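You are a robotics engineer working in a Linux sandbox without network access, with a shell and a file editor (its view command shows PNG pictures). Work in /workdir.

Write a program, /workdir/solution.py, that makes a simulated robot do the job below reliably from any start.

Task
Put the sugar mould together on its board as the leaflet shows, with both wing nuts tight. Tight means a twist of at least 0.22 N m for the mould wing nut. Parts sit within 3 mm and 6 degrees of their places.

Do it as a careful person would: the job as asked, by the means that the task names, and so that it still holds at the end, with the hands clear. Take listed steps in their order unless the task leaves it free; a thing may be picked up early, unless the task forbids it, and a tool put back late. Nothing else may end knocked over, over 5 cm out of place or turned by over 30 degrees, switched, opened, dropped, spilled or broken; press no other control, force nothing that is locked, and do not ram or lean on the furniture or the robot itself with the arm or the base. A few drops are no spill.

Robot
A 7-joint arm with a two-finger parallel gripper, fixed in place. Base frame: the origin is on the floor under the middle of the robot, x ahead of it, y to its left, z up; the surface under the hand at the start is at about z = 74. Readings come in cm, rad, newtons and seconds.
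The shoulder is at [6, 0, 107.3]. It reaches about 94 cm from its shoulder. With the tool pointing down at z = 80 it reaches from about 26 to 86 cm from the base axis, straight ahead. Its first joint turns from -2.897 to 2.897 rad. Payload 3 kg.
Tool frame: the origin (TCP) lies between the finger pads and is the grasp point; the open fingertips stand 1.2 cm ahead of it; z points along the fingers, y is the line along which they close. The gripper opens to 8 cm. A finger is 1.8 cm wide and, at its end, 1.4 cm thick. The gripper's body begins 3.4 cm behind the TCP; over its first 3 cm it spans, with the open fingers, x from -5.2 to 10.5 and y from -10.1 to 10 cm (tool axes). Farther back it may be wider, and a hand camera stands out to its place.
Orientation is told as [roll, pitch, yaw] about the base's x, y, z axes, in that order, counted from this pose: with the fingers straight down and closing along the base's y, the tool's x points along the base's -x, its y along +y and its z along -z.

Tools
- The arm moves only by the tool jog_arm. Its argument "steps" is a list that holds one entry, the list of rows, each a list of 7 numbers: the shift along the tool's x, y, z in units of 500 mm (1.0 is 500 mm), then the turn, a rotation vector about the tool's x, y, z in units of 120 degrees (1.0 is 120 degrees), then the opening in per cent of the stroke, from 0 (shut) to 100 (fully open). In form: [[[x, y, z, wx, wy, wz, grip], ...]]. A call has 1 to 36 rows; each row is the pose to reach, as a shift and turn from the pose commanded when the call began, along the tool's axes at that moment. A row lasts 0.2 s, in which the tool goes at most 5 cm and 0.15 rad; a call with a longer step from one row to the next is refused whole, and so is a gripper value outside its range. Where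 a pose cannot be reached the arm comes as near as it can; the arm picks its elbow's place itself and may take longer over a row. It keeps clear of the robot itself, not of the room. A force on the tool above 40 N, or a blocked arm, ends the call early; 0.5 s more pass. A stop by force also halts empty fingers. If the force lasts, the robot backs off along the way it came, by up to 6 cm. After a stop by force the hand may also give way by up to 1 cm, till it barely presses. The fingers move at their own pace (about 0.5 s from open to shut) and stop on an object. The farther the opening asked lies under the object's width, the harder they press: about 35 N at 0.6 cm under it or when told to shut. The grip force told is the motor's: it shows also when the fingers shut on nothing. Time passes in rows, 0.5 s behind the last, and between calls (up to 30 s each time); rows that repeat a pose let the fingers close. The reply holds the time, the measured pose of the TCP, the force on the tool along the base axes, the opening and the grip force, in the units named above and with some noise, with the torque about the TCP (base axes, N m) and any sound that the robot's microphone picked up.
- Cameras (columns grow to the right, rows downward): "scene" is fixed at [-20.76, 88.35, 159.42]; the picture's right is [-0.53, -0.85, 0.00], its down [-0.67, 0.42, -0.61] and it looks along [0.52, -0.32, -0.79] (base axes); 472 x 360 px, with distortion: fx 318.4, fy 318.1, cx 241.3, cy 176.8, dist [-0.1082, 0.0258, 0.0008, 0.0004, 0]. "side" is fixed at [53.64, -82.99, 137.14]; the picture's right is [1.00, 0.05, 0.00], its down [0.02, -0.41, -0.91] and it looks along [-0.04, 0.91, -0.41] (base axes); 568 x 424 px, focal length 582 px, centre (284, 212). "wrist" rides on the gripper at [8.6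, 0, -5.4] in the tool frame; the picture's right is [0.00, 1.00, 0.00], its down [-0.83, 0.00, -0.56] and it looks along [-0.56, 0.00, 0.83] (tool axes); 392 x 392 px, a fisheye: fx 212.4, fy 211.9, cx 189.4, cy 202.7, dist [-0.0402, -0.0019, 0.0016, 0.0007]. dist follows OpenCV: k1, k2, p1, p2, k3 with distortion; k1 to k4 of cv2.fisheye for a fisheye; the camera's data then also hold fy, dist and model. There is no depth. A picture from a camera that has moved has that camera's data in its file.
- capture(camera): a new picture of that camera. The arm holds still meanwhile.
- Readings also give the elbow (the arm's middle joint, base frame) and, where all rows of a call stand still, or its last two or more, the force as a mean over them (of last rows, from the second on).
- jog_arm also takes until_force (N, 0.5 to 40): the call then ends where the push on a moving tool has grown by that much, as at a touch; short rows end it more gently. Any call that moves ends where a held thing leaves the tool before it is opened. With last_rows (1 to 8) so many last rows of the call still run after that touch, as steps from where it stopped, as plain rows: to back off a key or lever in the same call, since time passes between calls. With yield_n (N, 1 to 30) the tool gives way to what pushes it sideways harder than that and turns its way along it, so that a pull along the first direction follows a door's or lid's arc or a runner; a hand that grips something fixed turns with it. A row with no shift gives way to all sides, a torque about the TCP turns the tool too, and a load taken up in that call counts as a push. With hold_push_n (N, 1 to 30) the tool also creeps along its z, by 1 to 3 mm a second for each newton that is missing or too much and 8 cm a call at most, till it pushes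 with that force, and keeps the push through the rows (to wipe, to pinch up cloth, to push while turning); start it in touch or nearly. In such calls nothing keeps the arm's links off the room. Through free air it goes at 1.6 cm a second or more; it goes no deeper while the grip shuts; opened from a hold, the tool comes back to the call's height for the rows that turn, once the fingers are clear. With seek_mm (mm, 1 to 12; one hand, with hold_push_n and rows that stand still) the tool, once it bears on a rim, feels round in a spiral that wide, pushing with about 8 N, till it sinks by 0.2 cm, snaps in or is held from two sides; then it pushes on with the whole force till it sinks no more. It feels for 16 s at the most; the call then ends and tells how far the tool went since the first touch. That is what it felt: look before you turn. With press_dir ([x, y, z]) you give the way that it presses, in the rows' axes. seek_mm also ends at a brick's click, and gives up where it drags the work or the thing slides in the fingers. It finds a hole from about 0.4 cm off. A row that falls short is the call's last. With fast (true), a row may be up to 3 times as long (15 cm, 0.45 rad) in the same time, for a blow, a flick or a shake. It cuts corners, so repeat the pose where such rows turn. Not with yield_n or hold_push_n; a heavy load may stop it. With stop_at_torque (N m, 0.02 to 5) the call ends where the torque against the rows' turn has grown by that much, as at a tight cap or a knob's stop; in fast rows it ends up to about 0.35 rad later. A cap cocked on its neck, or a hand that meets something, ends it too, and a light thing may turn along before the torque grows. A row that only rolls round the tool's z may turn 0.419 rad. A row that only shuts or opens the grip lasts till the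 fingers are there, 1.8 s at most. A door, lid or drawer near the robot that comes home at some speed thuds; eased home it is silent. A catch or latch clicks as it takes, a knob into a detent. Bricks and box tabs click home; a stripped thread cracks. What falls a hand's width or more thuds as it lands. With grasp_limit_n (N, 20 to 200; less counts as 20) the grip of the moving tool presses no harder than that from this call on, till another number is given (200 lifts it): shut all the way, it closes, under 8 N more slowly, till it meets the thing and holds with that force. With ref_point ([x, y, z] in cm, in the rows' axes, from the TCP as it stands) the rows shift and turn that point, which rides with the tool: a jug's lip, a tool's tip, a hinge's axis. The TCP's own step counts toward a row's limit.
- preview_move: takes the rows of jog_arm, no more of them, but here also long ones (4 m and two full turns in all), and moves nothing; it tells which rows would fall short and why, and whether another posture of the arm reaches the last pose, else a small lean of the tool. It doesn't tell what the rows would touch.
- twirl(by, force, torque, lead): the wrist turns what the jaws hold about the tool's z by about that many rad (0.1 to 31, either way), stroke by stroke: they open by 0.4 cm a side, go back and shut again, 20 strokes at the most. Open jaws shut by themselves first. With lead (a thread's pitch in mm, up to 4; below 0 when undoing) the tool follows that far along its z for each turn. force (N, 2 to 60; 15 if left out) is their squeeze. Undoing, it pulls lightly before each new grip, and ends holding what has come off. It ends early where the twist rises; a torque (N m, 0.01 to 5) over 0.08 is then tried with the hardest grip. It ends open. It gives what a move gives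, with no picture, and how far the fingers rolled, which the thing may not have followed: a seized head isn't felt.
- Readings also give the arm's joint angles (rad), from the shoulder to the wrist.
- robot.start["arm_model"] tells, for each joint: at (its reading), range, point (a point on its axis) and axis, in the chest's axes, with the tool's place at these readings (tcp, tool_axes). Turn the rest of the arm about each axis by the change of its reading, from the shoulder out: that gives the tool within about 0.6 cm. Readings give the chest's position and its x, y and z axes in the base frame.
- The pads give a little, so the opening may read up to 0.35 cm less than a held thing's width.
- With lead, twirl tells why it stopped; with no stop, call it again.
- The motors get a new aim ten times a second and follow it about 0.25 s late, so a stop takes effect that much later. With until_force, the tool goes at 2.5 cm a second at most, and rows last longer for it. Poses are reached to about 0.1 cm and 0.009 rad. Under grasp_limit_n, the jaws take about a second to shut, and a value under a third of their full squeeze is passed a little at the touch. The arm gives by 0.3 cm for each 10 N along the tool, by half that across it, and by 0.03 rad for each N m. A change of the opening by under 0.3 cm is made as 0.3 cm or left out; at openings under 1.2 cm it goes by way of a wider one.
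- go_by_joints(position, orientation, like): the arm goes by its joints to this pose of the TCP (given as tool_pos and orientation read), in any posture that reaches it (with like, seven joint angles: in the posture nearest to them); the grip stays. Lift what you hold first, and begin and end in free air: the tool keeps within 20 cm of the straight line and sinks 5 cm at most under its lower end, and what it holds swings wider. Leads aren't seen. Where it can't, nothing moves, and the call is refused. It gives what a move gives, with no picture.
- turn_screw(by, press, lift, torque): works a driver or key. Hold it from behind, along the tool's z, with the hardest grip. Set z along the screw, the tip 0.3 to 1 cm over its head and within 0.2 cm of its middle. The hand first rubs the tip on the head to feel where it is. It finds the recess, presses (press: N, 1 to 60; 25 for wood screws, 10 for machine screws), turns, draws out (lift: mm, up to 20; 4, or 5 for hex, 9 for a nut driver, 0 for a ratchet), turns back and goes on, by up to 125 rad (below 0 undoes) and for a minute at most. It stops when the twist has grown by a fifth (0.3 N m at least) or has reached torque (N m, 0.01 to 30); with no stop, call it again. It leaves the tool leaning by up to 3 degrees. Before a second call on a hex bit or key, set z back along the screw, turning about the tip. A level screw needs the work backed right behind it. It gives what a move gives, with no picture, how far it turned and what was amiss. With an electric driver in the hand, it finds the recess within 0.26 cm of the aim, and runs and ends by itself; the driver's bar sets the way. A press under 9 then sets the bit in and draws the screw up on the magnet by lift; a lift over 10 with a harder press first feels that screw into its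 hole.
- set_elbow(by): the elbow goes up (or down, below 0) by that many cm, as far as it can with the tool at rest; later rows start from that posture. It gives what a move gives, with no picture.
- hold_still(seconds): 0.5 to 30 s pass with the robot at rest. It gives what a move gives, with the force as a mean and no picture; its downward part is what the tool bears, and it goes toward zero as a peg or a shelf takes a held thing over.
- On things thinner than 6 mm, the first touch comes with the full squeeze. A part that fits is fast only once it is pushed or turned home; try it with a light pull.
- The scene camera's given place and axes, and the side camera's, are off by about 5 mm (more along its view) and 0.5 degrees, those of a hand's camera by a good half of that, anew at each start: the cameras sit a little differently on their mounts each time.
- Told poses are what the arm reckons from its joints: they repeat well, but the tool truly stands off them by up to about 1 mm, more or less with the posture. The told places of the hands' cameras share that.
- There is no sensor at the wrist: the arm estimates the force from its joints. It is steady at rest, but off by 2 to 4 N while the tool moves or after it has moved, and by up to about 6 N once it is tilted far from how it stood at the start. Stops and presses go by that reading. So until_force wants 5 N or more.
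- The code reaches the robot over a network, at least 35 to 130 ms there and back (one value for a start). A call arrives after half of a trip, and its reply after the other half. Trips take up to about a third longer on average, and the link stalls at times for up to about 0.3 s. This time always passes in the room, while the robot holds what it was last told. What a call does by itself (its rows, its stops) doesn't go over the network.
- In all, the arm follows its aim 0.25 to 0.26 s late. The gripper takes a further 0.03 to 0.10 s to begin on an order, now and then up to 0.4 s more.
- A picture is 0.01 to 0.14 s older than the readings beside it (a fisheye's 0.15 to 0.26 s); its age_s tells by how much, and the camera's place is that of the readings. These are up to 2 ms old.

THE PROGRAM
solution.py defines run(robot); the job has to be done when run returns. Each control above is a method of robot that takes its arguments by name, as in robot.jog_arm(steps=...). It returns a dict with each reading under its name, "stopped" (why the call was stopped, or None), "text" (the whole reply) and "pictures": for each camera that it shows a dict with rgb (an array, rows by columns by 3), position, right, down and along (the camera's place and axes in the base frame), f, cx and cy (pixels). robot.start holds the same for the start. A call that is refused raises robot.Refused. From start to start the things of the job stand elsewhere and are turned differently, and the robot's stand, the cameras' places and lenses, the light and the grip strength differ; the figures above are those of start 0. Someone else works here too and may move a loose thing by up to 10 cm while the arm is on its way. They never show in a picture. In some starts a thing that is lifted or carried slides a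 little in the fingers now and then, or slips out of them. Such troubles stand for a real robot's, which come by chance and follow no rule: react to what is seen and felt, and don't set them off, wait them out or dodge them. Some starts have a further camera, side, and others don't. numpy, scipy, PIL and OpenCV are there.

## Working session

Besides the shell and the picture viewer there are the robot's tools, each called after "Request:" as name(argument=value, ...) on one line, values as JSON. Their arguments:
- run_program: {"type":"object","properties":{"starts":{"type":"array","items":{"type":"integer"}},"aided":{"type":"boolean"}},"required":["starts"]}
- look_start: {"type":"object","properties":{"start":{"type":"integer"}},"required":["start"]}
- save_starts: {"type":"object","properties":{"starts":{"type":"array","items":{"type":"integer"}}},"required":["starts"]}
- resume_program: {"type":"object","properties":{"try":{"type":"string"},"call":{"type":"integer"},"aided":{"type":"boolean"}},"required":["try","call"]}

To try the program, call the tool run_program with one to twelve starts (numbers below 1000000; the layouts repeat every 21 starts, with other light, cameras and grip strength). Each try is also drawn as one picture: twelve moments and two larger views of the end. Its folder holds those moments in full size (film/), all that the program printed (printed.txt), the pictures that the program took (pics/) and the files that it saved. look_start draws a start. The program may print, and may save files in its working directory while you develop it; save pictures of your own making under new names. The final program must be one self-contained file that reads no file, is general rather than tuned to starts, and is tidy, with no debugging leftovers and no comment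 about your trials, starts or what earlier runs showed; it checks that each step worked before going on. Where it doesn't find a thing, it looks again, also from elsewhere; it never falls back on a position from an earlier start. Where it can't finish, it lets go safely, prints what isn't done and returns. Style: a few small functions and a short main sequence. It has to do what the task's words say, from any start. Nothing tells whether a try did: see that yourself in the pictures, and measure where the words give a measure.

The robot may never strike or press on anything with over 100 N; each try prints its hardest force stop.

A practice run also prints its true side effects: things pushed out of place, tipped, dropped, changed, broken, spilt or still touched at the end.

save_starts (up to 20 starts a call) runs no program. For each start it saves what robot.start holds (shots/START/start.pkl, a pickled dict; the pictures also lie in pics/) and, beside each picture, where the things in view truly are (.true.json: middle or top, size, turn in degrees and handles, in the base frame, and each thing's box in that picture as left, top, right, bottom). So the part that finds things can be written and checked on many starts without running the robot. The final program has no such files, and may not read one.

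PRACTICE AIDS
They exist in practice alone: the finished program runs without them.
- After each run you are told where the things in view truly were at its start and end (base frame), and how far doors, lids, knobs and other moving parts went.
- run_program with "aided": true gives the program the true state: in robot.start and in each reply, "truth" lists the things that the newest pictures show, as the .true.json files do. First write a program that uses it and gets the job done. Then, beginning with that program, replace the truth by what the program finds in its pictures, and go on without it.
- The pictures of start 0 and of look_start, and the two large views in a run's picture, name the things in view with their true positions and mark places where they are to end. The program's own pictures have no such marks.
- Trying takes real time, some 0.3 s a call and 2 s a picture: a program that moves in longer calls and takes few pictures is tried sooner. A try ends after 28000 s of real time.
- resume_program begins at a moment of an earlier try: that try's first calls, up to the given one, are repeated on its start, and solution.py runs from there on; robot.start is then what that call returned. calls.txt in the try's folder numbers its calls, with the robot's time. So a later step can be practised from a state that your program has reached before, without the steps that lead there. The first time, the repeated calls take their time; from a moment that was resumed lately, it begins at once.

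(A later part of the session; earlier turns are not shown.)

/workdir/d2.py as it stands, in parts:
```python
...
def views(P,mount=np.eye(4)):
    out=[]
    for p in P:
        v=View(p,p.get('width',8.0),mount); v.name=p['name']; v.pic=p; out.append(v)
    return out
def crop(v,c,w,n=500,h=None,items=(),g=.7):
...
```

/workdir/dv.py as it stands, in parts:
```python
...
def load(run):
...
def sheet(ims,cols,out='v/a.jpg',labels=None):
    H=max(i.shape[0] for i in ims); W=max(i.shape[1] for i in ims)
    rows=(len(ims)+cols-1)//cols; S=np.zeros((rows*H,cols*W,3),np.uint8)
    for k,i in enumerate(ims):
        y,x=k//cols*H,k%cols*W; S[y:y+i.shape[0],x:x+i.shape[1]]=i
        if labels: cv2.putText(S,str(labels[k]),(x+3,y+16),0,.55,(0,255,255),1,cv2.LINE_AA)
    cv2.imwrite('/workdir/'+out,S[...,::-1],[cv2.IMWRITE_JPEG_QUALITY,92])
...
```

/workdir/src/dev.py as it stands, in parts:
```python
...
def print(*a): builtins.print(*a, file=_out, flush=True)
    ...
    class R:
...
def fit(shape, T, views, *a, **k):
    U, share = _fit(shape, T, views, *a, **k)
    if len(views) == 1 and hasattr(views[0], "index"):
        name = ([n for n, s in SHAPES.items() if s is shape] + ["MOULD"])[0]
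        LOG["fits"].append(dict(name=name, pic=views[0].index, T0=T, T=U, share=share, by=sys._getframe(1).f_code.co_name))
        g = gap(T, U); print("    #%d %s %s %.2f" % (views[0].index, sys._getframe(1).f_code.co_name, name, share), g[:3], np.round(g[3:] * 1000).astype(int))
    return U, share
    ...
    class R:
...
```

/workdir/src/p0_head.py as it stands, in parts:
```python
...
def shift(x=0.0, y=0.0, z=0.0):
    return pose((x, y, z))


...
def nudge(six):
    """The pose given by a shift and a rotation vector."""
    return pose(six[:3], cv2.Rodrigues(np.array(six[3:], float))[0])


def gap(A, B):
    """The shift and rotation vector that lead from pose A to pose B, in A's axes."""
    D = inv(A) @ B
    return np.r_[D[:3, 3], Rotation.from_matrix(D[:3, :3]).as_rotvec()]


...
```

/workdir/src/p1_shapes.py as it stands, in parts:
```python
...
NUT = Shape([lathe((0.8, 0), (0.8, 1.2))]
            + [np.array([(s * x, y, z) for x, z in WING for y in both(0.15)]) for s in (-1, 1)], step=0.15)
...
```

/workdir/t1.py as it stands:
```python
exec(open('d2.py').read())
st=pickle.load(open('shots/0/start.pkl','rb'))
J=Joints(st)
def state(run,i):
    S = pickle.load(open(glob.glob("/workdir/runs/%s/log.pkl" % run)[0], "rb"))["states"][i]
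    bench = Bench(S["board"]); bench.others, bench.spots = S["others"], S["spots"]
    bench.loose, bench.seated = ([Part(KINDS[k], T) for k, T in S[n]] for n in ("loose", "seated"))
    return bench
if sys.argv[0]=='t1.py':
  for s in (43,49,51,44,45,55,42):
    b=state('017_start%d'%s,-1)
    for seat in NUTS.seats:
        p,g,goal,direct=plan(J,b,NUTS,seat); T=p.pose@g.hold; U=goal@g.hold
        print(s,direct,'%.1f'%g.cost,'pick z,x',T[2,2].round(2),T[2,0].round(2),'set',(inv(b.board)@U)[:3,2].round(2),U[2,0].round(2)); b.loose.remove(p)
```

```bash
cd /workdir; grep -v "^    #\|reached\|stock" runs/043_*/log.txt | cut -c1-150
```

```text
    !! t=547.4 stopped in row 9: the force on the tool changed by as much as was aske [] [0.2, 2.6, 1.2] 0.73
TILT held 0.87 0.73 [ 0.06  0.02 -0.01  5.18 -2.52 -4.84] [0.2, 2.6, 1.2]
TILT 1.3 0.67 1.33 [  0.05   0.25  -0.01   5.94  -1.97 -36.35] [0.6, 2.5, 0.5]
TILT 1.7 0.67 1.74 [  0.08   0.44  -0.03  12.51  -3.38 -61.25] [0.7, 2.5, 0.6]
TILT 2.3 0.72 2.34 [  0.11   0.73  -0.03  16.61  -5.05 -98.71] [0.7, 2.7, 0.6]
    !! t=566.7 stopped in row 8: the force on the tool changed by as much as was aske [] [-0.7, 2.3, 0.1] 0.73
TILT held 0.86 0.73 [ 0.04  0.03 -0.01  2.07  1.36  1.91] [-1.4, 1.9, 3.4]
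TILT 1.3 0.81 1.33 [ 0.05  0.02 -0.03 -6.14 -3.13 -0.72] [-0.4, 2.4, -0.5]
TILT 1.7 0.81 1.74 [ 0.06  0.   -0.03 -7.79 -3.46 -1.02] [-0.4, 2.5, -0.6]
TILT 2.3 0.83 2.34 [ 0.05  0.01 -0.02 -7.11 -2.37 -0.47] [-0.3, 2.4, -0.4]
    !! t=582.7 stopped in row 9: the force on the tool changed by as much as was aske [] [0.6, 1.6, -0.3] 0.73
TILT held 0.88 0.73 [ 0.07  0.05 -0.02 -0.58 -4.13 -5.12] [0.6, 1.6, -0.3]
TILT 1.3 0.69 1.33 [  0.04   0.3   -0.01   9.16   0.14 -36.2 ] [0.8, 1.7, -1.1]
TILT 1.7 0.67 1.74 [  0.05   0.48  -0.02  14.36  -2.06 -60.99] [0.7, 1.7, -1.0]
TILT 2.3 0.70 2.34 [  0.08   0.77  -0.03  17.48  -4.64 -98.7 ] [0.7, 1.6, -0.9]
    !! t=597.7 stopped in row 9: the force on the tool changed by as much as was aske [] [-0.6, 3.5, 0.1] 0.73
TILT held 0.86 0.73 [ 0.05  0.01 -0.05  1.94  0.52 -4.04] [-1.5, 3.1, 3.3]
TILT 2.3 0.68 2.34 [  0.1    0.72  -0.07  16.2   -4.37 -98.32] [-0.5, 3.5, -0.7]
    !! t=617.2 stopped in row 9: the force on the tool changed by as much as was aske [] [0.8, 3.5, 0.0] 0.73
TILT held 0.84 0.73 [ 0.03  0.01  0.08  1.22 -1.24 -4.96] [0.8, 3.5, 0.0]
TILT 2.3 0.79 2.31 [ 0.03 -0.02  0.03  2.65  3.84  0.45] [1.2, 3.6, -0.9]
```

```bash
cd /workdir
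cat > t15.py <<'E'
exec(open('t1.py').read())
run='034_start65'; P=load(run); L=pickle.load(open('runs/%s/log.pkl'%run,'rb')); V=[views([P[i]],P[i]['mount'])[0] for i in (184,199,229)]
T0=[f for f in L['fits'] if f['pic']==184][0]['T0']; rng=np.random.default_rng(1); R=[]
for i in range(60):
    T=T0@shift(0,0,1)@nudge(rng.normal(0,1,6)*(.2,.2,.2,.35,.2,.3))@shift(0,0,-1); R.append(fit(NUT,T,V,(.3,.3,.3,.2,.2,.2),(.3,.2,.1,.06)))
R.sort(key=lambda r:-r[1])
for T,s in R[:4]: print('%.2f'%s,gap(T0@shift(0,0,1),T@shift(0,0,1)),T[2,:3],(T-T0)[:3,3])
print(T0[2,:3])
sheet([crop(v,R[0][0][:3,3],8,330,items=[(NUT,R[0][0])]) for v in V],3)
E
python t15.py
```

```text
0.60 [ 0.33  -0.182  0.337  0.644  0.21   0.182] [-0.076  0.779 -0.623] [-0.557 -0.198  0.348]
0.59 [ 0.346 -0.242  0.268  0.619  0.162  0.251] [-0.029  0.804 -0.594] [-0.465 -0.212  0.258]
0.36 [-0.165 -0.206  0.066  0.163 -0.007 -0.531] [-0.746  0.653 -0.13 ] [-0.079  0.127 -0.015]
0.31 [ 0.15   0.07  -0.094 -0.24  -0.264  0.16 ] [-0.115  0.951  0.288] [ 0.031 -0.362 -0.268]
[-0.308  0.951 -0.   ]
```

View /workdir/v/a.jpg

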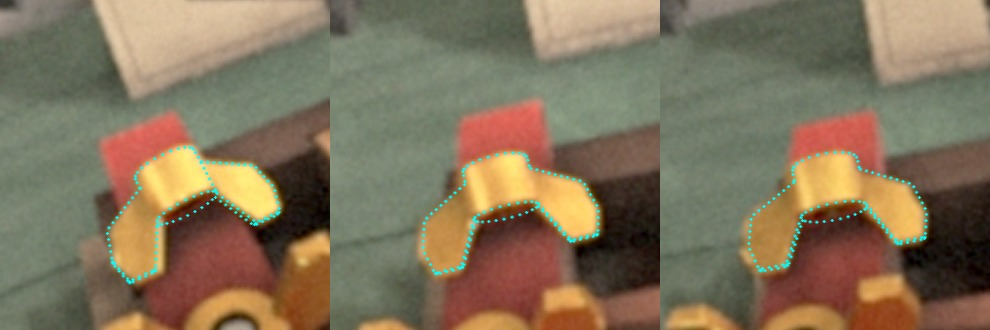

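```bash
cd /workdir; ls; wc -l src/*.py; cat mk.sh; cat ed.py
```

```text
cal.pkl
d2.py
dv.py
e1.py
ed.py
find_test.py
found.pkl
mk.sh
pics
plan_test.py
runs
shots
show.py
sm.py
solution.py
src
start0
t1.py
t10.py
t11.py
t12.py
t13.py
t14.py
t15.py
t2.py
t3.py
t4.py
t5.py
t6.py
t7.py
t8.py
t9.py
up.py
v
   38 src/arm0.py
   27 src/board0.py
   75 src/dev.py
   53 src/geo.py
   92 src/p0_head.py
  198 src/p1_shapes.py
  162 src/p2_fit.py
   73 src/p3_find.py
  111 src/p4_arm.py
  216 src/p5_plan.py
  109 src/p6_bench.py
  111 src/p7_job.py
  165 src/p8_act.py
  118 src/p9_main.py
   17 src/x1.py
   20 src/x2.py
    8 src/x3.py
   34 src/x4.py
   14 src/x5.py
   35 src/x6.py
   33 src/x7.py
   36 src/x8.py
   22 src/x9.py
   11 src/xr.py
   11 src/xs.py
 1789 total
#!/bin/sh
cat src/p[0-9]*.py "$@" > solution.py
def sub(f,a,b,n=1):
    f='/workdir/src/'+f; s=open(f).read(); assert a in s,(f,a); open(f,'w').write(s.replace(a,b,n))
def between(f,a,b,new):
    f='/workdir/src/'+f; s=open(f).read(); i=s.index(a); j=s.index(b,i) if b else len(s); open(f,'w').write(s[:i]+new+s[j:])
```

```bash
cd /workdir; cat src/p0_head.py src/p1_shapes.py
```

```text
"""Assembles the sugar mould: rails, pegs, end blocks, slats, combs, clamp bars, wing nuts.

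Lengths are in cm and angles in rad. A pose is a 4 x 4 matrix in the base frame.
"""
import contextlib
import copy
import functools
import itertools
from dataclasses import dataclass, field

import cv2
import numpy as np
from numpy.linalg import inv, norm
from scipy import ndimage
from scipy.spatial import ConvexHull, cKDTree
from scipy.spatial.transform import Rotation

PI = np.pi
TABLE = 74.0
SHOULDER = np.array([6.0, 0.0, 107.3])
FINGERS_DOWN = np.diag([-1.0, 1.0, -1.0, 1.0])


# ---------------------------------------------------------------- poses

def pose(place=(0, 0, 0), axes=np.eye(3)):
    T = np.eye(4)
    T[:3, :3], T[:3, 3] = axes, place
    return T


def shift(x=0.0, y=0.0, z=0.0):
    return pose((x, y, z))


def turn(axis, angle):
    return pose(axes=Rotation.from_euler(axis, angle).as_matrix())


def nudge(six):
    """The pose given by a shift and a rotation vector."""
    return pose(six[:3], cv2.Rodrigues(np.array(six[3:], float))[0])


def gap(A, B):
    """The shift and rotation vector that lead from pose A to pose B, in A's axes."""
    D = inv(A) @ B
    return np.r_[D[:3, 3], Rotation.from_matrix(D[:3, :3]).as_rotvec()]


def apply(T, points):
    return np.asarray(points) @ T[:3, :3].T + T[:3, 3]


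def flat(x, y, yaw=0.0, z=TABLE):
    return shift(x, y, z) @ turn("z", yaw)


def raised(T, by):
    return shift(z=by) @ T


def spun(T, angle, spot=(0, 0, 0)):
    """The pose T, turned about the upright through a spot given in its own frame."""
    return shift(*apply(T, spot)) @ turn("z", angle) @ shift(*-apply(T, spot)) @ T


def wrap(angle):
    return (angle + PI) % (2 * PI) - PI


def unit(v):
    return v / (norm(v, axis=-1, keepdims=True) + 1e-12)


def bearing(point):
    return np.arctan2(point[..., 1] - SHOULDER[1], point[..., 0] - SHOULDER[0])


def heading_of(T):
    """Where the pose's x axis points, seen from above."""
    return np.arctan2(T[1, 0], T[0, 0])


def line(poses, step):
    """Poses that lead in even steps from the first pose through the others."""
    path = []
    for A, B in zip(poses, poses[1:]):
        way = gap(A, B)
        n = int(max(norm(way[:3]) / step, norm(way[3:]) / 0.12)) + 1
        path += [A @ nudge(way * (i + 1) / n) for i in range(n)]
    return path


# ---------------------------------------------------------------- shapes

def box(xs, ys, zs):
    return np.array(list(itertools.product(xs, ys, zs)), float)


def lathe(*rings, x=0.0, y=0.0):
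    """A round piece about the z axis; each ring is (radius, height)."""
    a = np.arange(24) * PI / 12
    return np.vstack([np.c_[x + r * np.cos(a), y + r * np.sin(a), np.full(24, z)] for r, z in rings])


def lands(half, notches):
    """What is left of the span -half..half between the notches (middle, width)."""
    cuts = sorted([-half, half] + [m + s * w / 2 for m, w in notches for s in (-1, 1)])
    return list(zip(cuts[::2], cuts[1::2]))


def both(half):
    return -half, half


class Shape:
    """A union of convex pieces, with points sampled along its edges and the rims of its holes."""

    def __init__(self, pieces, holes=(), step=0.25):
        hulls = [ConvexHull(p) for p in pieces]
        self.faces = [np.unique(h.equations.round(6) + 0.0, axis=0) for h in hulls]
        self.corners = np.vstack(pieces)
        self.low, self.high = self.corners.min(0), self.corners.max(0)
        self.middle = (self.low + self.high) / 2
        rows = np.vstack([self.edges(h, step) for h in hulls] + [self.rim(*h) for h in holes])
        p, a, b = rows[:, :3], rows[:, 6:9], rows[:, 9:]
        buried = self.holds(p + 0.02 * a - 0.01 * b) | self.holds(p + 0.02 * b - 0.01 * a) | self.holds(p + 0.02 * (a + b))
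        self.points, self.tangents, self.face_a, self.face_b = np.hsplit(rows[~buried], 4)

    def joined(self, other, T):
        """This shape together with another that lies at T."""
        both_, R = copy.copy(self), T[:3, :3].T
        both_.faces = self.faces + [f @ inv(T) for f in other.faces]
        both_.points = np.vstack([self.points, apply(T, other.points)])
        for name in ("tangents", "face_a", "face_b"):
            setattr(both_, name, np.vstack([getattr(self, name), getattr(other, name) @ R]))
        return both_

    def cloud(self):
        """Points on the edges and faces, for keeping clear of the shape."""
        grid = box(*[np.linspace(a, b, int((b - a) / 1.2) + 2) for a, b in zip(self.low, self.high)])
        return np.vstack([self.points[::2], self.corners, grid[self.distance(grid) < 0.01]])

    def core(self):
        """Points well inside the shape."""
        grid = box(*[np.linspace(a, b, 9) for a, b in zip(self.low, self.high)])
        return grid[self.distance(grid) < -0.1]

    def resting(self, T):
        """The pose, turned like T, in which the shape rests on a level top with its middle over the origin."""
        T = pose(axes=T[:3, :3])
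        return shift(*-apply(T, self.middle)[:2], -apply(T, self.corners)[:, 2].min()) @ T

    @staticmethod
    def edges(hull, step):
        rows = []
        for i, neighbours in enumerate(hull.neighbors):
            for k, j in enumerate(neighbours):
                a, b = hull.equations[i, :3], hull.equations[j, :3]
                if j > i and a @ b < 0.9999:
                    p, q = hull.points[np.delete(hull.simplices[i], k)]
                    n = max(1, round(norm(q - p) / step))
                    rows += [np.r_[p + (q - p) * (m + 0.5) / n, unit(q - p), a, b] for m in range(n)]
        return np.array(rows)

    @staticmethod
    def rim(x, y, z, radius):
        out = np.array([(np.cos(a), np.sin(a), 0) for a in np.arange(16) * PI / 8])
        up = np.tile([0.0, 0.0, 1.0], (16, 1))
        return np.c_[[x, y, z + 0.015] + radius * out, np.cross(up, out), up, -out]

    def holds(self, points):
        return np.any([(points @ f[:, :3].T + f[:, 3]).max(1) < 0 for f in self.faces], axis=0)

    def hides(self, eye, points):
        """Which of the points lie behind this shape, as seen from the eye."""
        hidden = np.zeros(len(points), bool)
        for f in self.faces:
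            start, slope = f[:, :3] @ eye + f[:, 3], (points - eye) @ f[:, :3].T + 1e-12
            cross = -start / slope
            hidden |= np.where(slope < 0, cross, 0).max(1, initial=0) < np.where(slope > 0, cross, 1).min(1, initial=1)
        return hidden

    def distance(self, points):
        """The distance of each point from the shape (about; below zero inside)."""
        return np.min([(points @ f[:, :3].T + f[:, 3]).max(1) for f in self.faces], axis=0)


def hand_pieces(opening):
    """The gripper's convex pieces in the tool frame: two fingers, body, boxes, the arm's last link."""
    pieces = []
    for s in (-1, 1):
        def slab(y0, y1, z):
            return box(both(1.0), (s * (opening / 2 + y0), s * (opening / 2 + y1)), [z])
        pieces += [np.vstack([slab(0, 1.45, 1.15), slab(0, 1.45, -0.85)]),
                   np.vstack([slab(0.8, 1.5, -0.85), slab(1.7, 2.6, -2.5)]),
                   np.vstack([slab(0.9, 2.6, -2.5), slab(0.9, 2.6, -3.6)])]
    body = np.vstack([box(both(x), both(10.3), [z]) for x, z in ((1.9, -3.4), (2.6, -5.5), (3.2, -11.5))])
    return pieces + [body, box((-5.3, -2.6), both(2.5), (-8.6, -4.6)), box((7.9, 11.1), both(1.5), (-8.6, -5.1)),
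                     lathe((4.6, -11.0), (5.2, -16.0), (5.2, -27.5))]


@functools.lru_cache(None)
def hand(opening):
    """The fingers and the rest of the gripper, as two shapes."""
    pieces = hand_pieces(opening)
    return Shape(pieces[:6], step=50), Shape(pieces[6:], step=50)


# Each part has its origin under its middle, with x along its length. A peg's origin is under its head.
DECK, GROOVE, STUD_TOP = 2.4, 2.0, 7.6        # heights over the table: board's top, grooves' floor, studs' tips
RAIL_Y, STUD_X, PEG_X, COMB_Y = 7.9, 13.4, 6.3, 2.4
SLAT_XS = (-8.4, -4.2, 0.0, 4.2, 8.4)

BOARD = Shape([box(both(17.0), both(10.5), (0, GROOVE))]
              + [box(both(17.0), ys, (GROOVE, DECK)) for ys in lands(10.5, [(y, 2.38) for y in both(RAIL_Y)])]
              + [box((s * 15.7, s * 17.0), (y - 1.19, y + 1.19), (GROOVE, DECK)) for s in (-1, 1) for y in both(RAIL_Y)],
              [(x, y, GROOVE, 0.47) for x in both(PEG_X) for y in both(RAIL_Y)], step=0.4)
STUDS = Shape([lathe((0.4, DECK), (0.4, STUD_TOP), x=x) for x in both(STUD_X)])
RAIL = Shape([box(both(15.6), (-1.1, 0.5), (0, 3.2))]
             + [box(xs, (0.5, 1.1), (0, 3.2))
                for xs in lands(15.6, [(x, 0.95) for x in SLAT_XS] + [(x, 2.55) for x in both(STUD_X)])],
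             [(x, 0, 3.2, 0.5) for x in both(PEG_X)])
BLOCK = Shape([box(both(7.325), (-1.2, 0.52), (0, 2.8))]
              + [box(xs, (0.52, 1.2), (0, 2.8)) for xs in lands(7.325, [(x, 1.0) for x in both(COMB_Y)])],
              [(0, 0, 2.8, 0.53)])
SLAT = Shape([box(both(7.325), both(0.395), (0, 1.35))]
             + [box(xs, both(0.395), (1.35, 2.8)) for xs in lands(7.325, [(x, 1.0) for x in both(COMB_Y)])])
COMB = Shape([box(both(12.8), both(0.395), (1.45, 2.8))]
             + [box(xs, both(0.395), (0, 1.45)) for xs in lands(12.8, [(x, 1.0) for x in SLAT_XS])])
BAR = Shape([box(both(9.9), both(1.3), (0.8, 2.0))] + [box((s * 9.15, s * 9.9), both(1.3), (0, 0.8)) for s in (-1, 1)],
            [(0, 0, 2.0, 0.54)])
PEG = Shape([lathe((0.9, 0), (0.9, 1.6)), lathe((0.46, 0), (0.46, -4.05), (0.26, -4.4))], step=0.15)
WING = ((0.75, 0.3), (1.93, 0.95), (2.1, 1.65), (1.93, 2.22), (1.3, 2.22), (0.75, 1.15))
FACET = 0.245                                 # gripped this much askew, the wing tips lie flat on the pads
NUT = Shape([lathe((0.8, 0), (0.8, 1.2))]
            + [np.array([(s * x, y, z) for x, z in WING for y in both(0.15)]) for s in (-1, 1)], step=0.15)
LEAFLET = Shape([box(both(21.0), (0, 29.7), (-0.3, 0))], step=0.5)       # leans back; origin at its lower edge
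LEAFLET_FOOT = Shape([box(both(21.0), both(1.0), (0, 0.5))])
PEG_STAND = Shape([box(both(4.0), both(4.0), (0, 2.4))])
ROBOT_FOOT = lathe(*[(11.0, z) for z in np.arange(TABLE, 120, 3.0)], x=SHOULDER[0])


@dataclass(eq=False)
class Kind:
    """A kind of part. slack holds six freedoms in the base's axes, slide in the part's own."""
    name: str
    shape: Shape
    colour: str
    seats: list                 # its places in the board's frame
    turns: int                  # in how many ways, turned about the upright, it fits a place
    stops: tuple                # heights over its seat where it is lined up, and the last one, where it is let go
    rests: list                 # how it can be turned when it lies loose; the usual way comes first
    slack: tuple = (0.5, 0.5, 0.1, 0.005, 0.005, 0.05)      # how far a coarse sighting may be off
    slide: tuple = (0.5, 0.1, 0.2, 0.02, 0.08, 0.015)       # how far it may be off in the fingers

    @property
    def round(self):
        return self.turns > 2


SIDES = [turn("x", n * PI / 2) for n in range(4)]
ROLLS = [turn("zx", (n * PI / 10, PI / 2)) for n in (0, -1, 1)]        # a lying nut rolls onto a facet of its hub

RAILS = Kind("side rail", RAIL, "brown", [flat(0, RAIL_Y, PI, GROOVE), flat(0, -RAIL_Y, 0, GROOVE)], 1, (1.4, 0), SIDES)
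PEGS = Kind("locking peg", PEG, "yellow", [shift(x, y, 5.2) for y in (RAIL_Y, -RAIL_Y) for x in both(PEG_X)], 24, (5.2, 3.0),
            [turn("x", 1.462), SIDES[2]], (0.5, 0.5, 0.04, 0.01, 0.01, 0.2), (0.1, 0.15, 0.15, 0.05, 0.02, 0))
BLOCKS = Kind("end block", BLOCK, "rust", [flat(s * STUD_X, 0, s * PI / 2, DECK) for s in (-1, 1)], 1, (6.0, 3.5, 0), SIDES)
SLATS = Kind("cross slat", SLAT, "beech", [flat(x, 0, PI / 2, DECK) for x in SLAT_XS], 2, (3.6, 0), SIDES[:3])
COMBS = Kind("long comb", COMB, "rust", [shift(0, y, DECK) for y in both(COMB_Y)], 2, (3.6, 0), SIDES[:3])
BARS = Kind("clamp bar", BAR, "red", [flat(x, 0, PI / 2, 4.4) for x in both(STUD_X)], 2, (3.3, 0), SIDES[:3])
NUTS = Kind("wing nut", NUT, "yellow", [shift(x, 0, 6.4) for x in both(STUD_X)], 24, (2.0, 0.8),
            ROLLS + SIDES[:1], (0.5, 0.5, 0.04, 0.07, 0.07, 0.2), (0.15, 0.2, 0.15, 0.12, 0.06, 0.06))
KINDS = (RAILS, PEGS, BLOCKS, SLATS, COMBS, BARS, NUTS)


@dataclass(eq=False)
class Part:
    kind: Kind
    pose: np.ndarray

    @property
    def cloud(self):
        return apply(self.pose, self.kind.shape.cloud)

    def overlaps(self, other):
        return np.mean(other.kind.shape.distance(apply(inv(other.pose), self.cloud)) < 0.1) > 0.25
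```

```bash
cd /workdir; cat src/p2_fit.py src/p3_find.py src/p4_arm.py
```

```text
# ---------------------------------------------------------------- pictures and fitting

# log(red / green), log(green / blue) and log(brightness), each counted from the table's
TINTS = {"table": (0, 0, 0), "brown": (0.41, -0.04, -0.15), "rust": (0.72, 0.09, 0.15), "red": (1.03, -0.11, 0.35),
         "beech": (0.44, 0.2, 0.65), "yellow": (0.42, 0.56, 0.5), "deck": (0.34, 0.02, 0.45), "pale": (0.22, -0.06, 0.8)}
GROUND = ("table", "deck", "pale")
WRIST_CAMERA = shift(8.62, 0, -5.41) @ turn("xz", (-0.597, PI / 2))       # as it is told, in the tool frame


class View:
    """One picture with its camera. The wrist camera's needs the jaws' opening; mount corrects its told pose."""

    def __init__(self, picture, opening=None, mount=np.eye(4)):
        self.rgb = picture["rgb"].astype(np.float32)
        self.told = pose(picture["position"], np.c_[picture["right"], picture["down"], picture["along"]])
        self.focal = np.array([picture["f"], picture.get("fy", picture["f"])])
        self.centre = np.array([picture["cx"], picture["cy"]])
        self.dist = np.r_[picture.get("dist", []), np.zeros(5)]
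        self.fisheye = picture.get("model") == "fisheye"
        self.tool, self.mount = self.told @ inv(WRIST_CAMERA), mount
        self.hand = None if opening is None else Shape(hand_pieces(opening)[:7], step=50)

    @property
    def camera(self):
        return self.told @ self.mount

    def pixels(self, seen):
        """Pixel positions of points given in the camera's axes."""
        k, r = self.dist, np.hypot(seen[..., 0], seen[..., 1]) + 1e-9
        if self.fisheye:
            a = np.arctan2(r, seen[..., 2])
            bent = a * (1 + np.polyval([k[3], k[2], k[1], k[0], 0], a * a))
        else:
            a = np.minimum(r / np.maximum(seen[..., 2], 1e-3), 1.5)
            bent = a * (1 + np.polyval([k[4], k[1], k[0], 0], a * a))
        return self.centre + self.focal * seen[..., :2] * (bent / r)[..., None]

    def project(self, points):
        return self.pixels(apply(inv(self.camera), points))

    @staticmethod
    def sample(px, image, how=cv2.INTER_LINEAR):
        return cv2.remap(image, px.astype(np.float32), None, how)

    def colours(self):
        """For each of the known colours, a picture of how likely each pixel is to have it."""
        red, green, blue = np.log(cv2.GaussianBlur(self.rgb, (0, 0), 0.7) + 6).transpose(2, 0, 1)
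        tint = np.dstack([red - green, green - blue, (red + green + blue) / 3])
        lit = tint[(tint[..., 2] > 3) & (tint[..., 1] > 0)]
        tint -= np.median(lit[lit[:, 0] < np.percentile(lit[:, 0], 5) + 0.08], axis=0)
        odds = {name: 1 / (1 + (((tint - t) / (0.07, 0.06, 0.5)) ** 2).sum(2)) ** 4 for name, t in TINTS.items()}
        total = sum(odds.values())
        return {name: (o / total).astype(np.float32) for name, o in odds.items()}

    def shows(self, points):
        """Which points (base frame) lie inside the picture and not behind the gripper."""
        px = self.project(points)
        inside = ((px > 4) & (px < np.array(self.rgb.shape[1::-1]) - 5)).all(1)
        if self.fisheye:
            inside &= norm(px - self.centre, axis=1) < 0.93 * self.focal[0]
        if self.hand:
            to_tool = inv(self.tool)
            inside &= ~self.hand.hides(apply(to_tool, self.camera[:3, 3]), apply(to_tool, points))
        return inside


def hue(part, views):
    """How much of the part's colour the views show where it is thought to be."""
    core = apply(part.pose, part.kind.shape.core)
    odds = np.concatenate([v.sample(v.project(core[None]), v.colours[part.kind.colour])[0][v.shows(core)] for v in views])
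    return odds.sum() / max(len(odds), 1)


def outline(view, shape, T, others=(), outer=False):
    """Indices of the shape's edge points that the view shows, if the shape lies at T. outer: its silhouette only."""
    eye = apply(inv(T), view.camera[:3, 3])
    sight = unit(eye - shape.points)
    a, b = (sight * shape.face_a).sum(1), (sight * shape.face_b).sum(1)
    crease = ((shape.face_a * shape.face_b).sum(1) < 0.6) & (a > 0)
    index = np.flatnonzero((a * b < 0) | (crease & (not outer)))
    lifted = shape.points[index] + 0.02 * (shape.face_a[index] + shape.face_b[index])
    index, lifted = (x[view.shows(apply(T, lifted))] for x in (index, lifted))
    clear = ~shape.hides(eye, lifted - 50 * outer * sight[index])
    for other, U in others:
        clear &= ~other.hides(apply(inv(U), view.camera[:3, 3]), apply(inv(U) @ T, lifted))
    return index[clear]


def find_edges(view, shape, T, index, reach, ground=()):
    """Looks across each edge, within reach (cm), for the sharpest change of colour or for where the ground begins.

    Gives the edge points, the picture's normals there, the pixels found and the contrast.
    """
    points = shape.points[index]
    px = view.project(apply(T, points))
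    along = unit(view.project(apply(T, points + 0.02 * shape.tangents[index])) - px)
    across = along[:, ::-1] * [1, -1]
    outward = view.project(apply(T, points + 0.02 * (shape.face_a + shape.face_b)[index])) - px
    across[(across * outward).sum(1) < 0] *= -1
    span = np.clip(reach * view.focal[0] / norm(apply(T, points) - view.camera[:3, 3], axis=1), 1.6, 20)
    steps = np.arange(-np.ceil(span.max()) - 2, np.ceil(span.max()) + 2.1, 0.5)
    ray = px[:, None] + steps[:, None] * across[:, None]
    image = sum(view.colours[colour] for colour in ground) if ground else view.rgb
    profile = sum(view.sample(ray + s * along[:, None], image, cv2.INTER_CUBIC) for s in (-0.8, 0, 0.8)) / 3
    slope = ndimage.gaussian_filter1d(profile, 1.2, axis=1, order=1) * 2
    if ground:
        slope = slope * (slope > 0.1)
    else:
        slope = np.sqrt((slope ** 2).sum(2) + 3 * ((slope - slope.mean(2, keepdims=True)) ** 2).sum(2))
        slope /= profile.mean((1, 2))[:, None] + 15
    peak = (slope >= np.roll(slope, 1, 1)) & (slope > np.roll(slope, -1, 1)) & (abs(steps) <= span[:, None])
    merit = np.sqrt(slope) * peak * np.exp(-0.7 * (steps / span[:, None]) ** 2)
    best, rows = merit.argmax(1).clip(1, len(steps) - 2), np.arange(len(px))
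    left, top, right = (slope[rows, best + d] for d in (-1, 0, 1))
    offset = steps[best] + 0.25 * ((left - right) / (left - 2 * top + right - 1e-9)).clip(-1, 1)
    contrast = top * (merit.max(1) > 0)
    pairs = cKDTree(px).query_pairs(6, output_type="ndarray")
    i, j = np.r_[pairs, pairs[:, ::-1]].T
    apart = abs(((px[j] - px[i]) * across[i]).sum(1))
    contrast[i[(apart > 0.5) & (apart < 2.2) & (abs((along[i] * along[j]).sum(1)) > 0.97)]] *= 0.2
    return points, across, px + offset[:, None] * across, contrast


def fit(shape, T, views, spread, reaches=(0.3, 0.15, 0.06), others=(), ground=(), level=False, mount_spread=(0,) * 6):
    """Moves the shape from pose T till its edges lie on those in the views. Gives the pose and the share that do.

    spread is how far each of the six freedoms may be off, in the shape's axes or, with level, in the base's. With
    ground, the longer reaches look for the silhouette against these colours. With mount_spread the views' camera
    mount is fitted too.
    """
    spread, state, mounts = np.r_[spread, mount_spread], np.zeros(12), [view.mount for view in views]
    free, pivot = np.flatnonzero(spread), shift(*apply(T, shape.middle)) if level else T
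    rest = inv(pivot) @ T

    def misses(state):
        placed, moved = pivot @ nudge(state[:6]) @ rest, nudge(state[6:])
        return np.concatenate([((view.pixels(apply(inv(view.told @ mount @ moved) @ placed, p)) - px) * n).sum(1)
                               for view, mount, (p, n, px, _) in found])

    for reach in reaches:
        placed, found, against = pivot @ nudge(state[:6]) @ rest, [], ground if reach > 0.35 else ()
        for view, mount in zip(views, mounts):
            index = outline(view, shape, placed, others, bool(against))
            if len(index) > 5:
                found.append((view, mount, find_edges(view, shape, placed, index, reach, against)))
        if not found:
            return T, 0.0
        contrast = np.concatenate([edges[3] for _, _, edges in found])
        trust = np.clip(contrast / 0.25, 0, 1) ** 2
        for _ in range(4):
            miss = misses(state)
            J = np.array([misses(state + 1e-4 * np.eye(12)[k]) - miss for k in free]).T / 1e-4
            scale = max(0.3, 4 * reach, 1.2 * np.median(abs(miss[trust >= min(0.1, trust.max())])))
            weight = trust / (1 + (miss / (1.5 * scale)) ** 2) ** 2 / (3 * scale) ** 2
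            H = J.T @ (J * weight[:, None]) + np.diag(spread[free] ** -2.0)
            state[free] -= np.linalg.solve(H, J.T @ (weight * miss) + state[free] / spread[free] ** 2)
        for view, mount in zip(views, mounts):
            view.mount = mount @ nudge(state[6:])
    return pivot @ nudge(state[:6]) @ rest, np.mean((abs(misses(state)) < 0.7) & (contrast > 0.05))


# ---------------------------------------------------------------- finding things

class Chart:
    """A map of a patch of the table, seen from above; xs and ys are its limits in the given frame."""

    def __init__(self, views, frame, xs, ys, cell=0.2):
        self.views, self.frame, self.cell = views, frame, cell
        self.x, self.y = np.meshgrid(*[low + cell * np.arange(5 * round((high - low) / cell / 5)) for low, high in (xs, ys)])
        self.free = np.ones(self.x.shape, bool)         # the cells where things are to be looked for

    def cells(self, height):
        return apply(self.frame, np.dstack([self.x, self.y, np.full_like(self.x, height)]))

    def paint(self, colours, height):
        """How well the views agree that each cell has one of these colours at this height. Steep views count most."""
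        coarse, agree, weights = self.cells(height)[2::5, 2::5], 0, 1e-4
        for view in self.views:
            seen = ndimage.minimum_filter(view.shows(coarse.reshape(-1, 3)).reshape(coarse.shape[:2]), 3)
            steep = unit(view.camera[:3, 3] - coarse)[..., 2].clip(0)
            px, weight = (cv2.resize(a.astype(np.float32), None, fx=5, fy=5) for a in (view.project(coarse), seen * steep ** 6))
            agree = agree + weight * np.log1p(6 * view.sample(px, sum(view.colours[c] for c in colours)))
            weights = weights + weight
        return np.expm1(agree / weights) / 6

    def match(self, painted, shape, rest, count, rim=1.3):
        """The places where the resting shape's outline best fits the paint, as (score, pose)."""
        reach = int((norm(shape.corners, axis=1).max() + rim) / self.cell) + 1
        spots = np.dstack(np.meshgrid(*[np.arange(-reach, reach + 1) * self.cell] * 2, 0.0))
        inside = shape.hides(apply(inv(rest), (0, 0, 1e4)), apply(inv(rest), spots.reshape(-1, 3)))
        inside = inside.reshape(spots.shape[:2])
        away = ndimage.distance_transform_edt(~inside) * self.cell
        around = (away > 0.25) & (away < rim)
        stencil = (inside / inside.sum() - around / around.sum()).astype(np.float32)
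        best, yaws = np.full_like(painted, -1), np.zeros_like(painted)
        for yaw in np.arange(0, 2 * PI, 2.5 / reach):
            turning = cv2.getRotationMatrix2D((reach, reach), -np.degrees(yaw), 1)
            score = cv2.filter2D(painted, -1, cv2.warpAffine(stencil, turning, stencil.shape))
            yaws[score > best], best = yaw, np.maximum(best, score)
        peaks = np.argwhere(best == ndimage.maximum_filter(best, int(3 / self.cell)))
        peaks = sorted(map(tuple, peaks), key=lambda p: -best[p])[:count]
        return [(best[p], self.frame @ flat(self.x[p], self.y[p], yaws[p], 0) @ rest) for p in peaks]


def near(views, T, radius=30):
    return [v for v in views if norm(v.camera[:2, 3] - T[:2, 3]) < radius] or views


def pin_down(kind, T, views, others, askew):
    """Fits a part that was coarsely sighted at T, also turned end for end. Gives (pose, share)."""
    slack = (0.7, 0.7, 0.7, 0.15 if kind.round else 0.03, 0.15, 0.15) if askew else kind.slack
    turned = [] if kind.turns == 2 and T[2, 2] > 0.9 else [spun(T, PI, kind.shape.middle)]
    fits = [fit(kind.shape, U, near(views, T), slack, (1.0, 0.5, 0.2, 0.08), others, GROUND, not askew) for U in [T] + turned]
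    return max(fits, key=lambda f: f[1])


def find_leaflet(chart):
    """The leaflet, by its lower edge behind the board."""
    paper = chart.paint(["pale", "deck"], 0.2) * (chart.y > 12) * (abs(chart.x) < 45)
    T = chart.match(paper, LEAFLET_FOOT, shift(), 1, rim=2.5)[0][1]
    if T[:3, 1] @ chart.frame[:3, 1] < 0:
        T = T @ turn("z", PI)
    T = T @ shift(0, -1.0, 0.2) @ turn("x", PI / 3)
    return fit(LEAFLET, T, chart.views, (1, 0.5, 0.5, 0.05, 0.03, 0.03), (1.5, 0.8, 0.4, 0.15), ground=["table"])[0]


def sight_parts(chart, free, kind, rest, level, count):
    """The places where parts of this kind may lie, turned like rest, on a top at this level: (score, pose)."""
    rest = kind.shape.resting(rest)
    top = min(apply(rest, kind.shape.corners)[:, 2].max(), 0.9 if kind.round else 9)
    painted = chart.paint([kind.colour], level + top) * free
    return [(score, raised(T, level)) for score, T in chart.match(painted, kind.shape, rest, count) if score > 0.25]


# ---------------------------------------------------------------- the arm

class Joints:
    """The arm's kinematics, for many postures at once."""

    def __init__(self, start):
        model, chest = start["arm_model"], pose(start["chest position"], np.transpose(start["chest axes"]))
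        self.at, self.tool = np.array(model["at"]), chest @ pose(model["tcp"], np.transpose(model["tool_axes"]))
        self.low, self.high = np.transpose(model["range"])
        self.points, self.axes = apply(chest, model["point"]), unit(np.array(model["axis"]) @ chest[:3, :3].T)

    def forward(self, q):
        """The tool's pose, a point on each joint's axis, and the axes."""
        T, points, axes = np.tile(np.eye(4), (len(q), 1, 1)), [], []
        for angle, point, axis in zip((q - self.at).T, self.points, self.axes):
            points.append(T[:, :3, :3] @ point + T[:, :3, 3])
            axes.append(T[:, :3, :3] @ axis)
            step = np.tile(np.eye(4), (len(q), 1, 1))
            step[:, :3, :3] = Rotation.from_rotvec(np.outer(angle, axis)).as_matrix()
            step[:, :3, 3] = point - step[:, :3, :3] @ point
            T = T @ step
        return T @ self.tool, np.stack(points, 1), np.stack(axes, 1)

    def inverse(self, tools, seeds=None):
        """Elbow-up postures for these tool poses, and how far each keeps from the arm's limits (below 0: none)."""
        tools = np.array(tools)
        if seeds is None:
            azimuth = bearing(tools[:, :3, 3])
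            heading = np.arctan2(tools[:, 1, 1] - tools[:, 1, 0], tools[:, 0, 1] - tools[:, 0, 0]) - PI / 4
            middle = (self.low[6] + self.high[6]) / 2
            seeds = np.tile([0, 0.3, 0, 1.8, 0, 1.1, 0], (len(tools), 1))
            seeds[:, 0], seeds[:, 6] = azimuth, middle + wrap(azimuth - heading - middle)
        q, ease = np.array(seeds), np.array([1, 1, 0.1, 1, 1, 1, 1])
        for _ in range(30):
            T, points, axes = self.forward(q)
            twist = Rotation.from_matrix(tools[:, :3, :3] @ T[:, :3, :3].transpose(0, 2, 1)).as_rotvec()
            miss = np.c_[tools[:, :3, 3] - T[:, :3, 3], 20 * twist]
            J = np.dstack([np.cross(axes, T[:, None, :3, 3] - points), 20 * axes]) * ease[:, None]
            step = (J @ np.linalg.solve(J.transpose(0, 2, 1) @ J + np.eye(6), miss[..., None]))[..., 0] * ease
            q = np.clip(q + step / np.maximum(1, abs(step).max(1, keepdims=True) / 0.4), self.low, self.high)
        margin = np.minimum(q - self.low, self.high - q)
        margin[:, 3] = np.minimum(margin[:, 3], q[:, 3] - 0.47)
        return q, np.where(norm(miss, axis=1) < 0.1, margin.min(1), -1.0)


class Arm:
    """Moves the robot and keeps what it last told."""

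    def __init__(self, robot):
        self.robot, self.mount, self.bias, self.grip = robot, np.eye(4), np.zeros(3), 8.0
        self.held = None                    # the part in the fingers, in the tool's frame
        self.origin = None                  # where it was taken from
        self.note(robot.start)
        self.joints = Joints(robot.start)

    def note(self, reply):
        self.reply, self.opening, self.q = reply, reply["gripper_width"], np.array(reply["joint angles"])
        self.tool = shift(*reply["tool_pos"] + self.bias) @ turn("xyz", reply["orientation"]) @ FINGERS_DOWN
        return not reply["stopped"] and "out of reach" not in reply["text"]

    def follow(self, path, **options):
        """Goes through the poses, one to a row. False if the arm was stopped or fell short."""
        for first in range(0, len(path), 36):
            steps = [gap(self.tool, T) for T in path[first:first + 36]]
            rows = [[*s[:3] / 50, *s[3:] / np.radians(120), self.grip / 0.08] for s in steps]
            if not self.note(self.robot.jog_arm(steps=[np.array(rows).tolist()], **options)):
                return False
        return True

    def move(self, *poses, step=2.5, **options):
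        """Goes in straight lines through the poses and comes to rest."""
        return self.follow(line([self.tool, *poses], step) + [poses[-1]], **options)

    def swing(self, postures, end):
        """Goes by the joints through the postures to the end pose, in stages as short as it takes."""
        T, half = end @ FINGERS_DOWN, len(postures) // 2
        if abs(postures[-1] - postures[0]).max() < 1.8:
            with contextlib.suppress(self.robot.Refused):
                return self.note(self.robot.go_by_joints(
                    position=(T[:3, 3] - self.bias).tolist(), like=postures[-1].tolist(),
                    orientation=Rotation.from_matrix(T[:3, :3]).as_euler("xyz").tolist()))
        if half < 2:
            return self.move(end)
        return self.swing(postures[:half + 1], self.joints.forward(postures)[0][half]) and self.swing(postures[half:], end)

    def roll(self, angle, step=0.4, **options):
        """Turns about the tool's z."""
        turns = np.linspace(0, angle, int(abs(angle) / step) + 2)[1:]
        return self.follow([self.tool @ turn("z", a) for a in turns], **options)

        self.grip = opening
        return self.follow([self.tool] * 4)

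    def settle(self, goal, spot):
        """Brings a spot (tool frame) close to where the goal has it: the motors take their aim in coarse steps."""
        self.move(goal, step=1.0)
        for slack in np.linspace(0.02, 0.06, 9):
            miss = apply(goal, spot) - apply(self.tool, spot)
            yaw = Rotation.from_matrix(goal[:3, :3] @ self.tool[:3, :3].T).as_rotvec()[2]
            if norm(miss[:2]) < slack and abs(yaw) < 0.005:
                break
            self.move(shift(*miss) @ spun(self.tool, yaw * (abs(yaw) >= 0.005), spot))

    def look(self):
        """Takes a picture. Its camera's pose also tells the tool's more exactly than the readings do."""
        view = View(self.robot.capture(camera="wrist")["pictures"]["wrist"], self.opening, self.mount)
        self.tool, self.bias = view.tool, self.bias + (view.tool - self.tool)[:3, 3]
        return view
```

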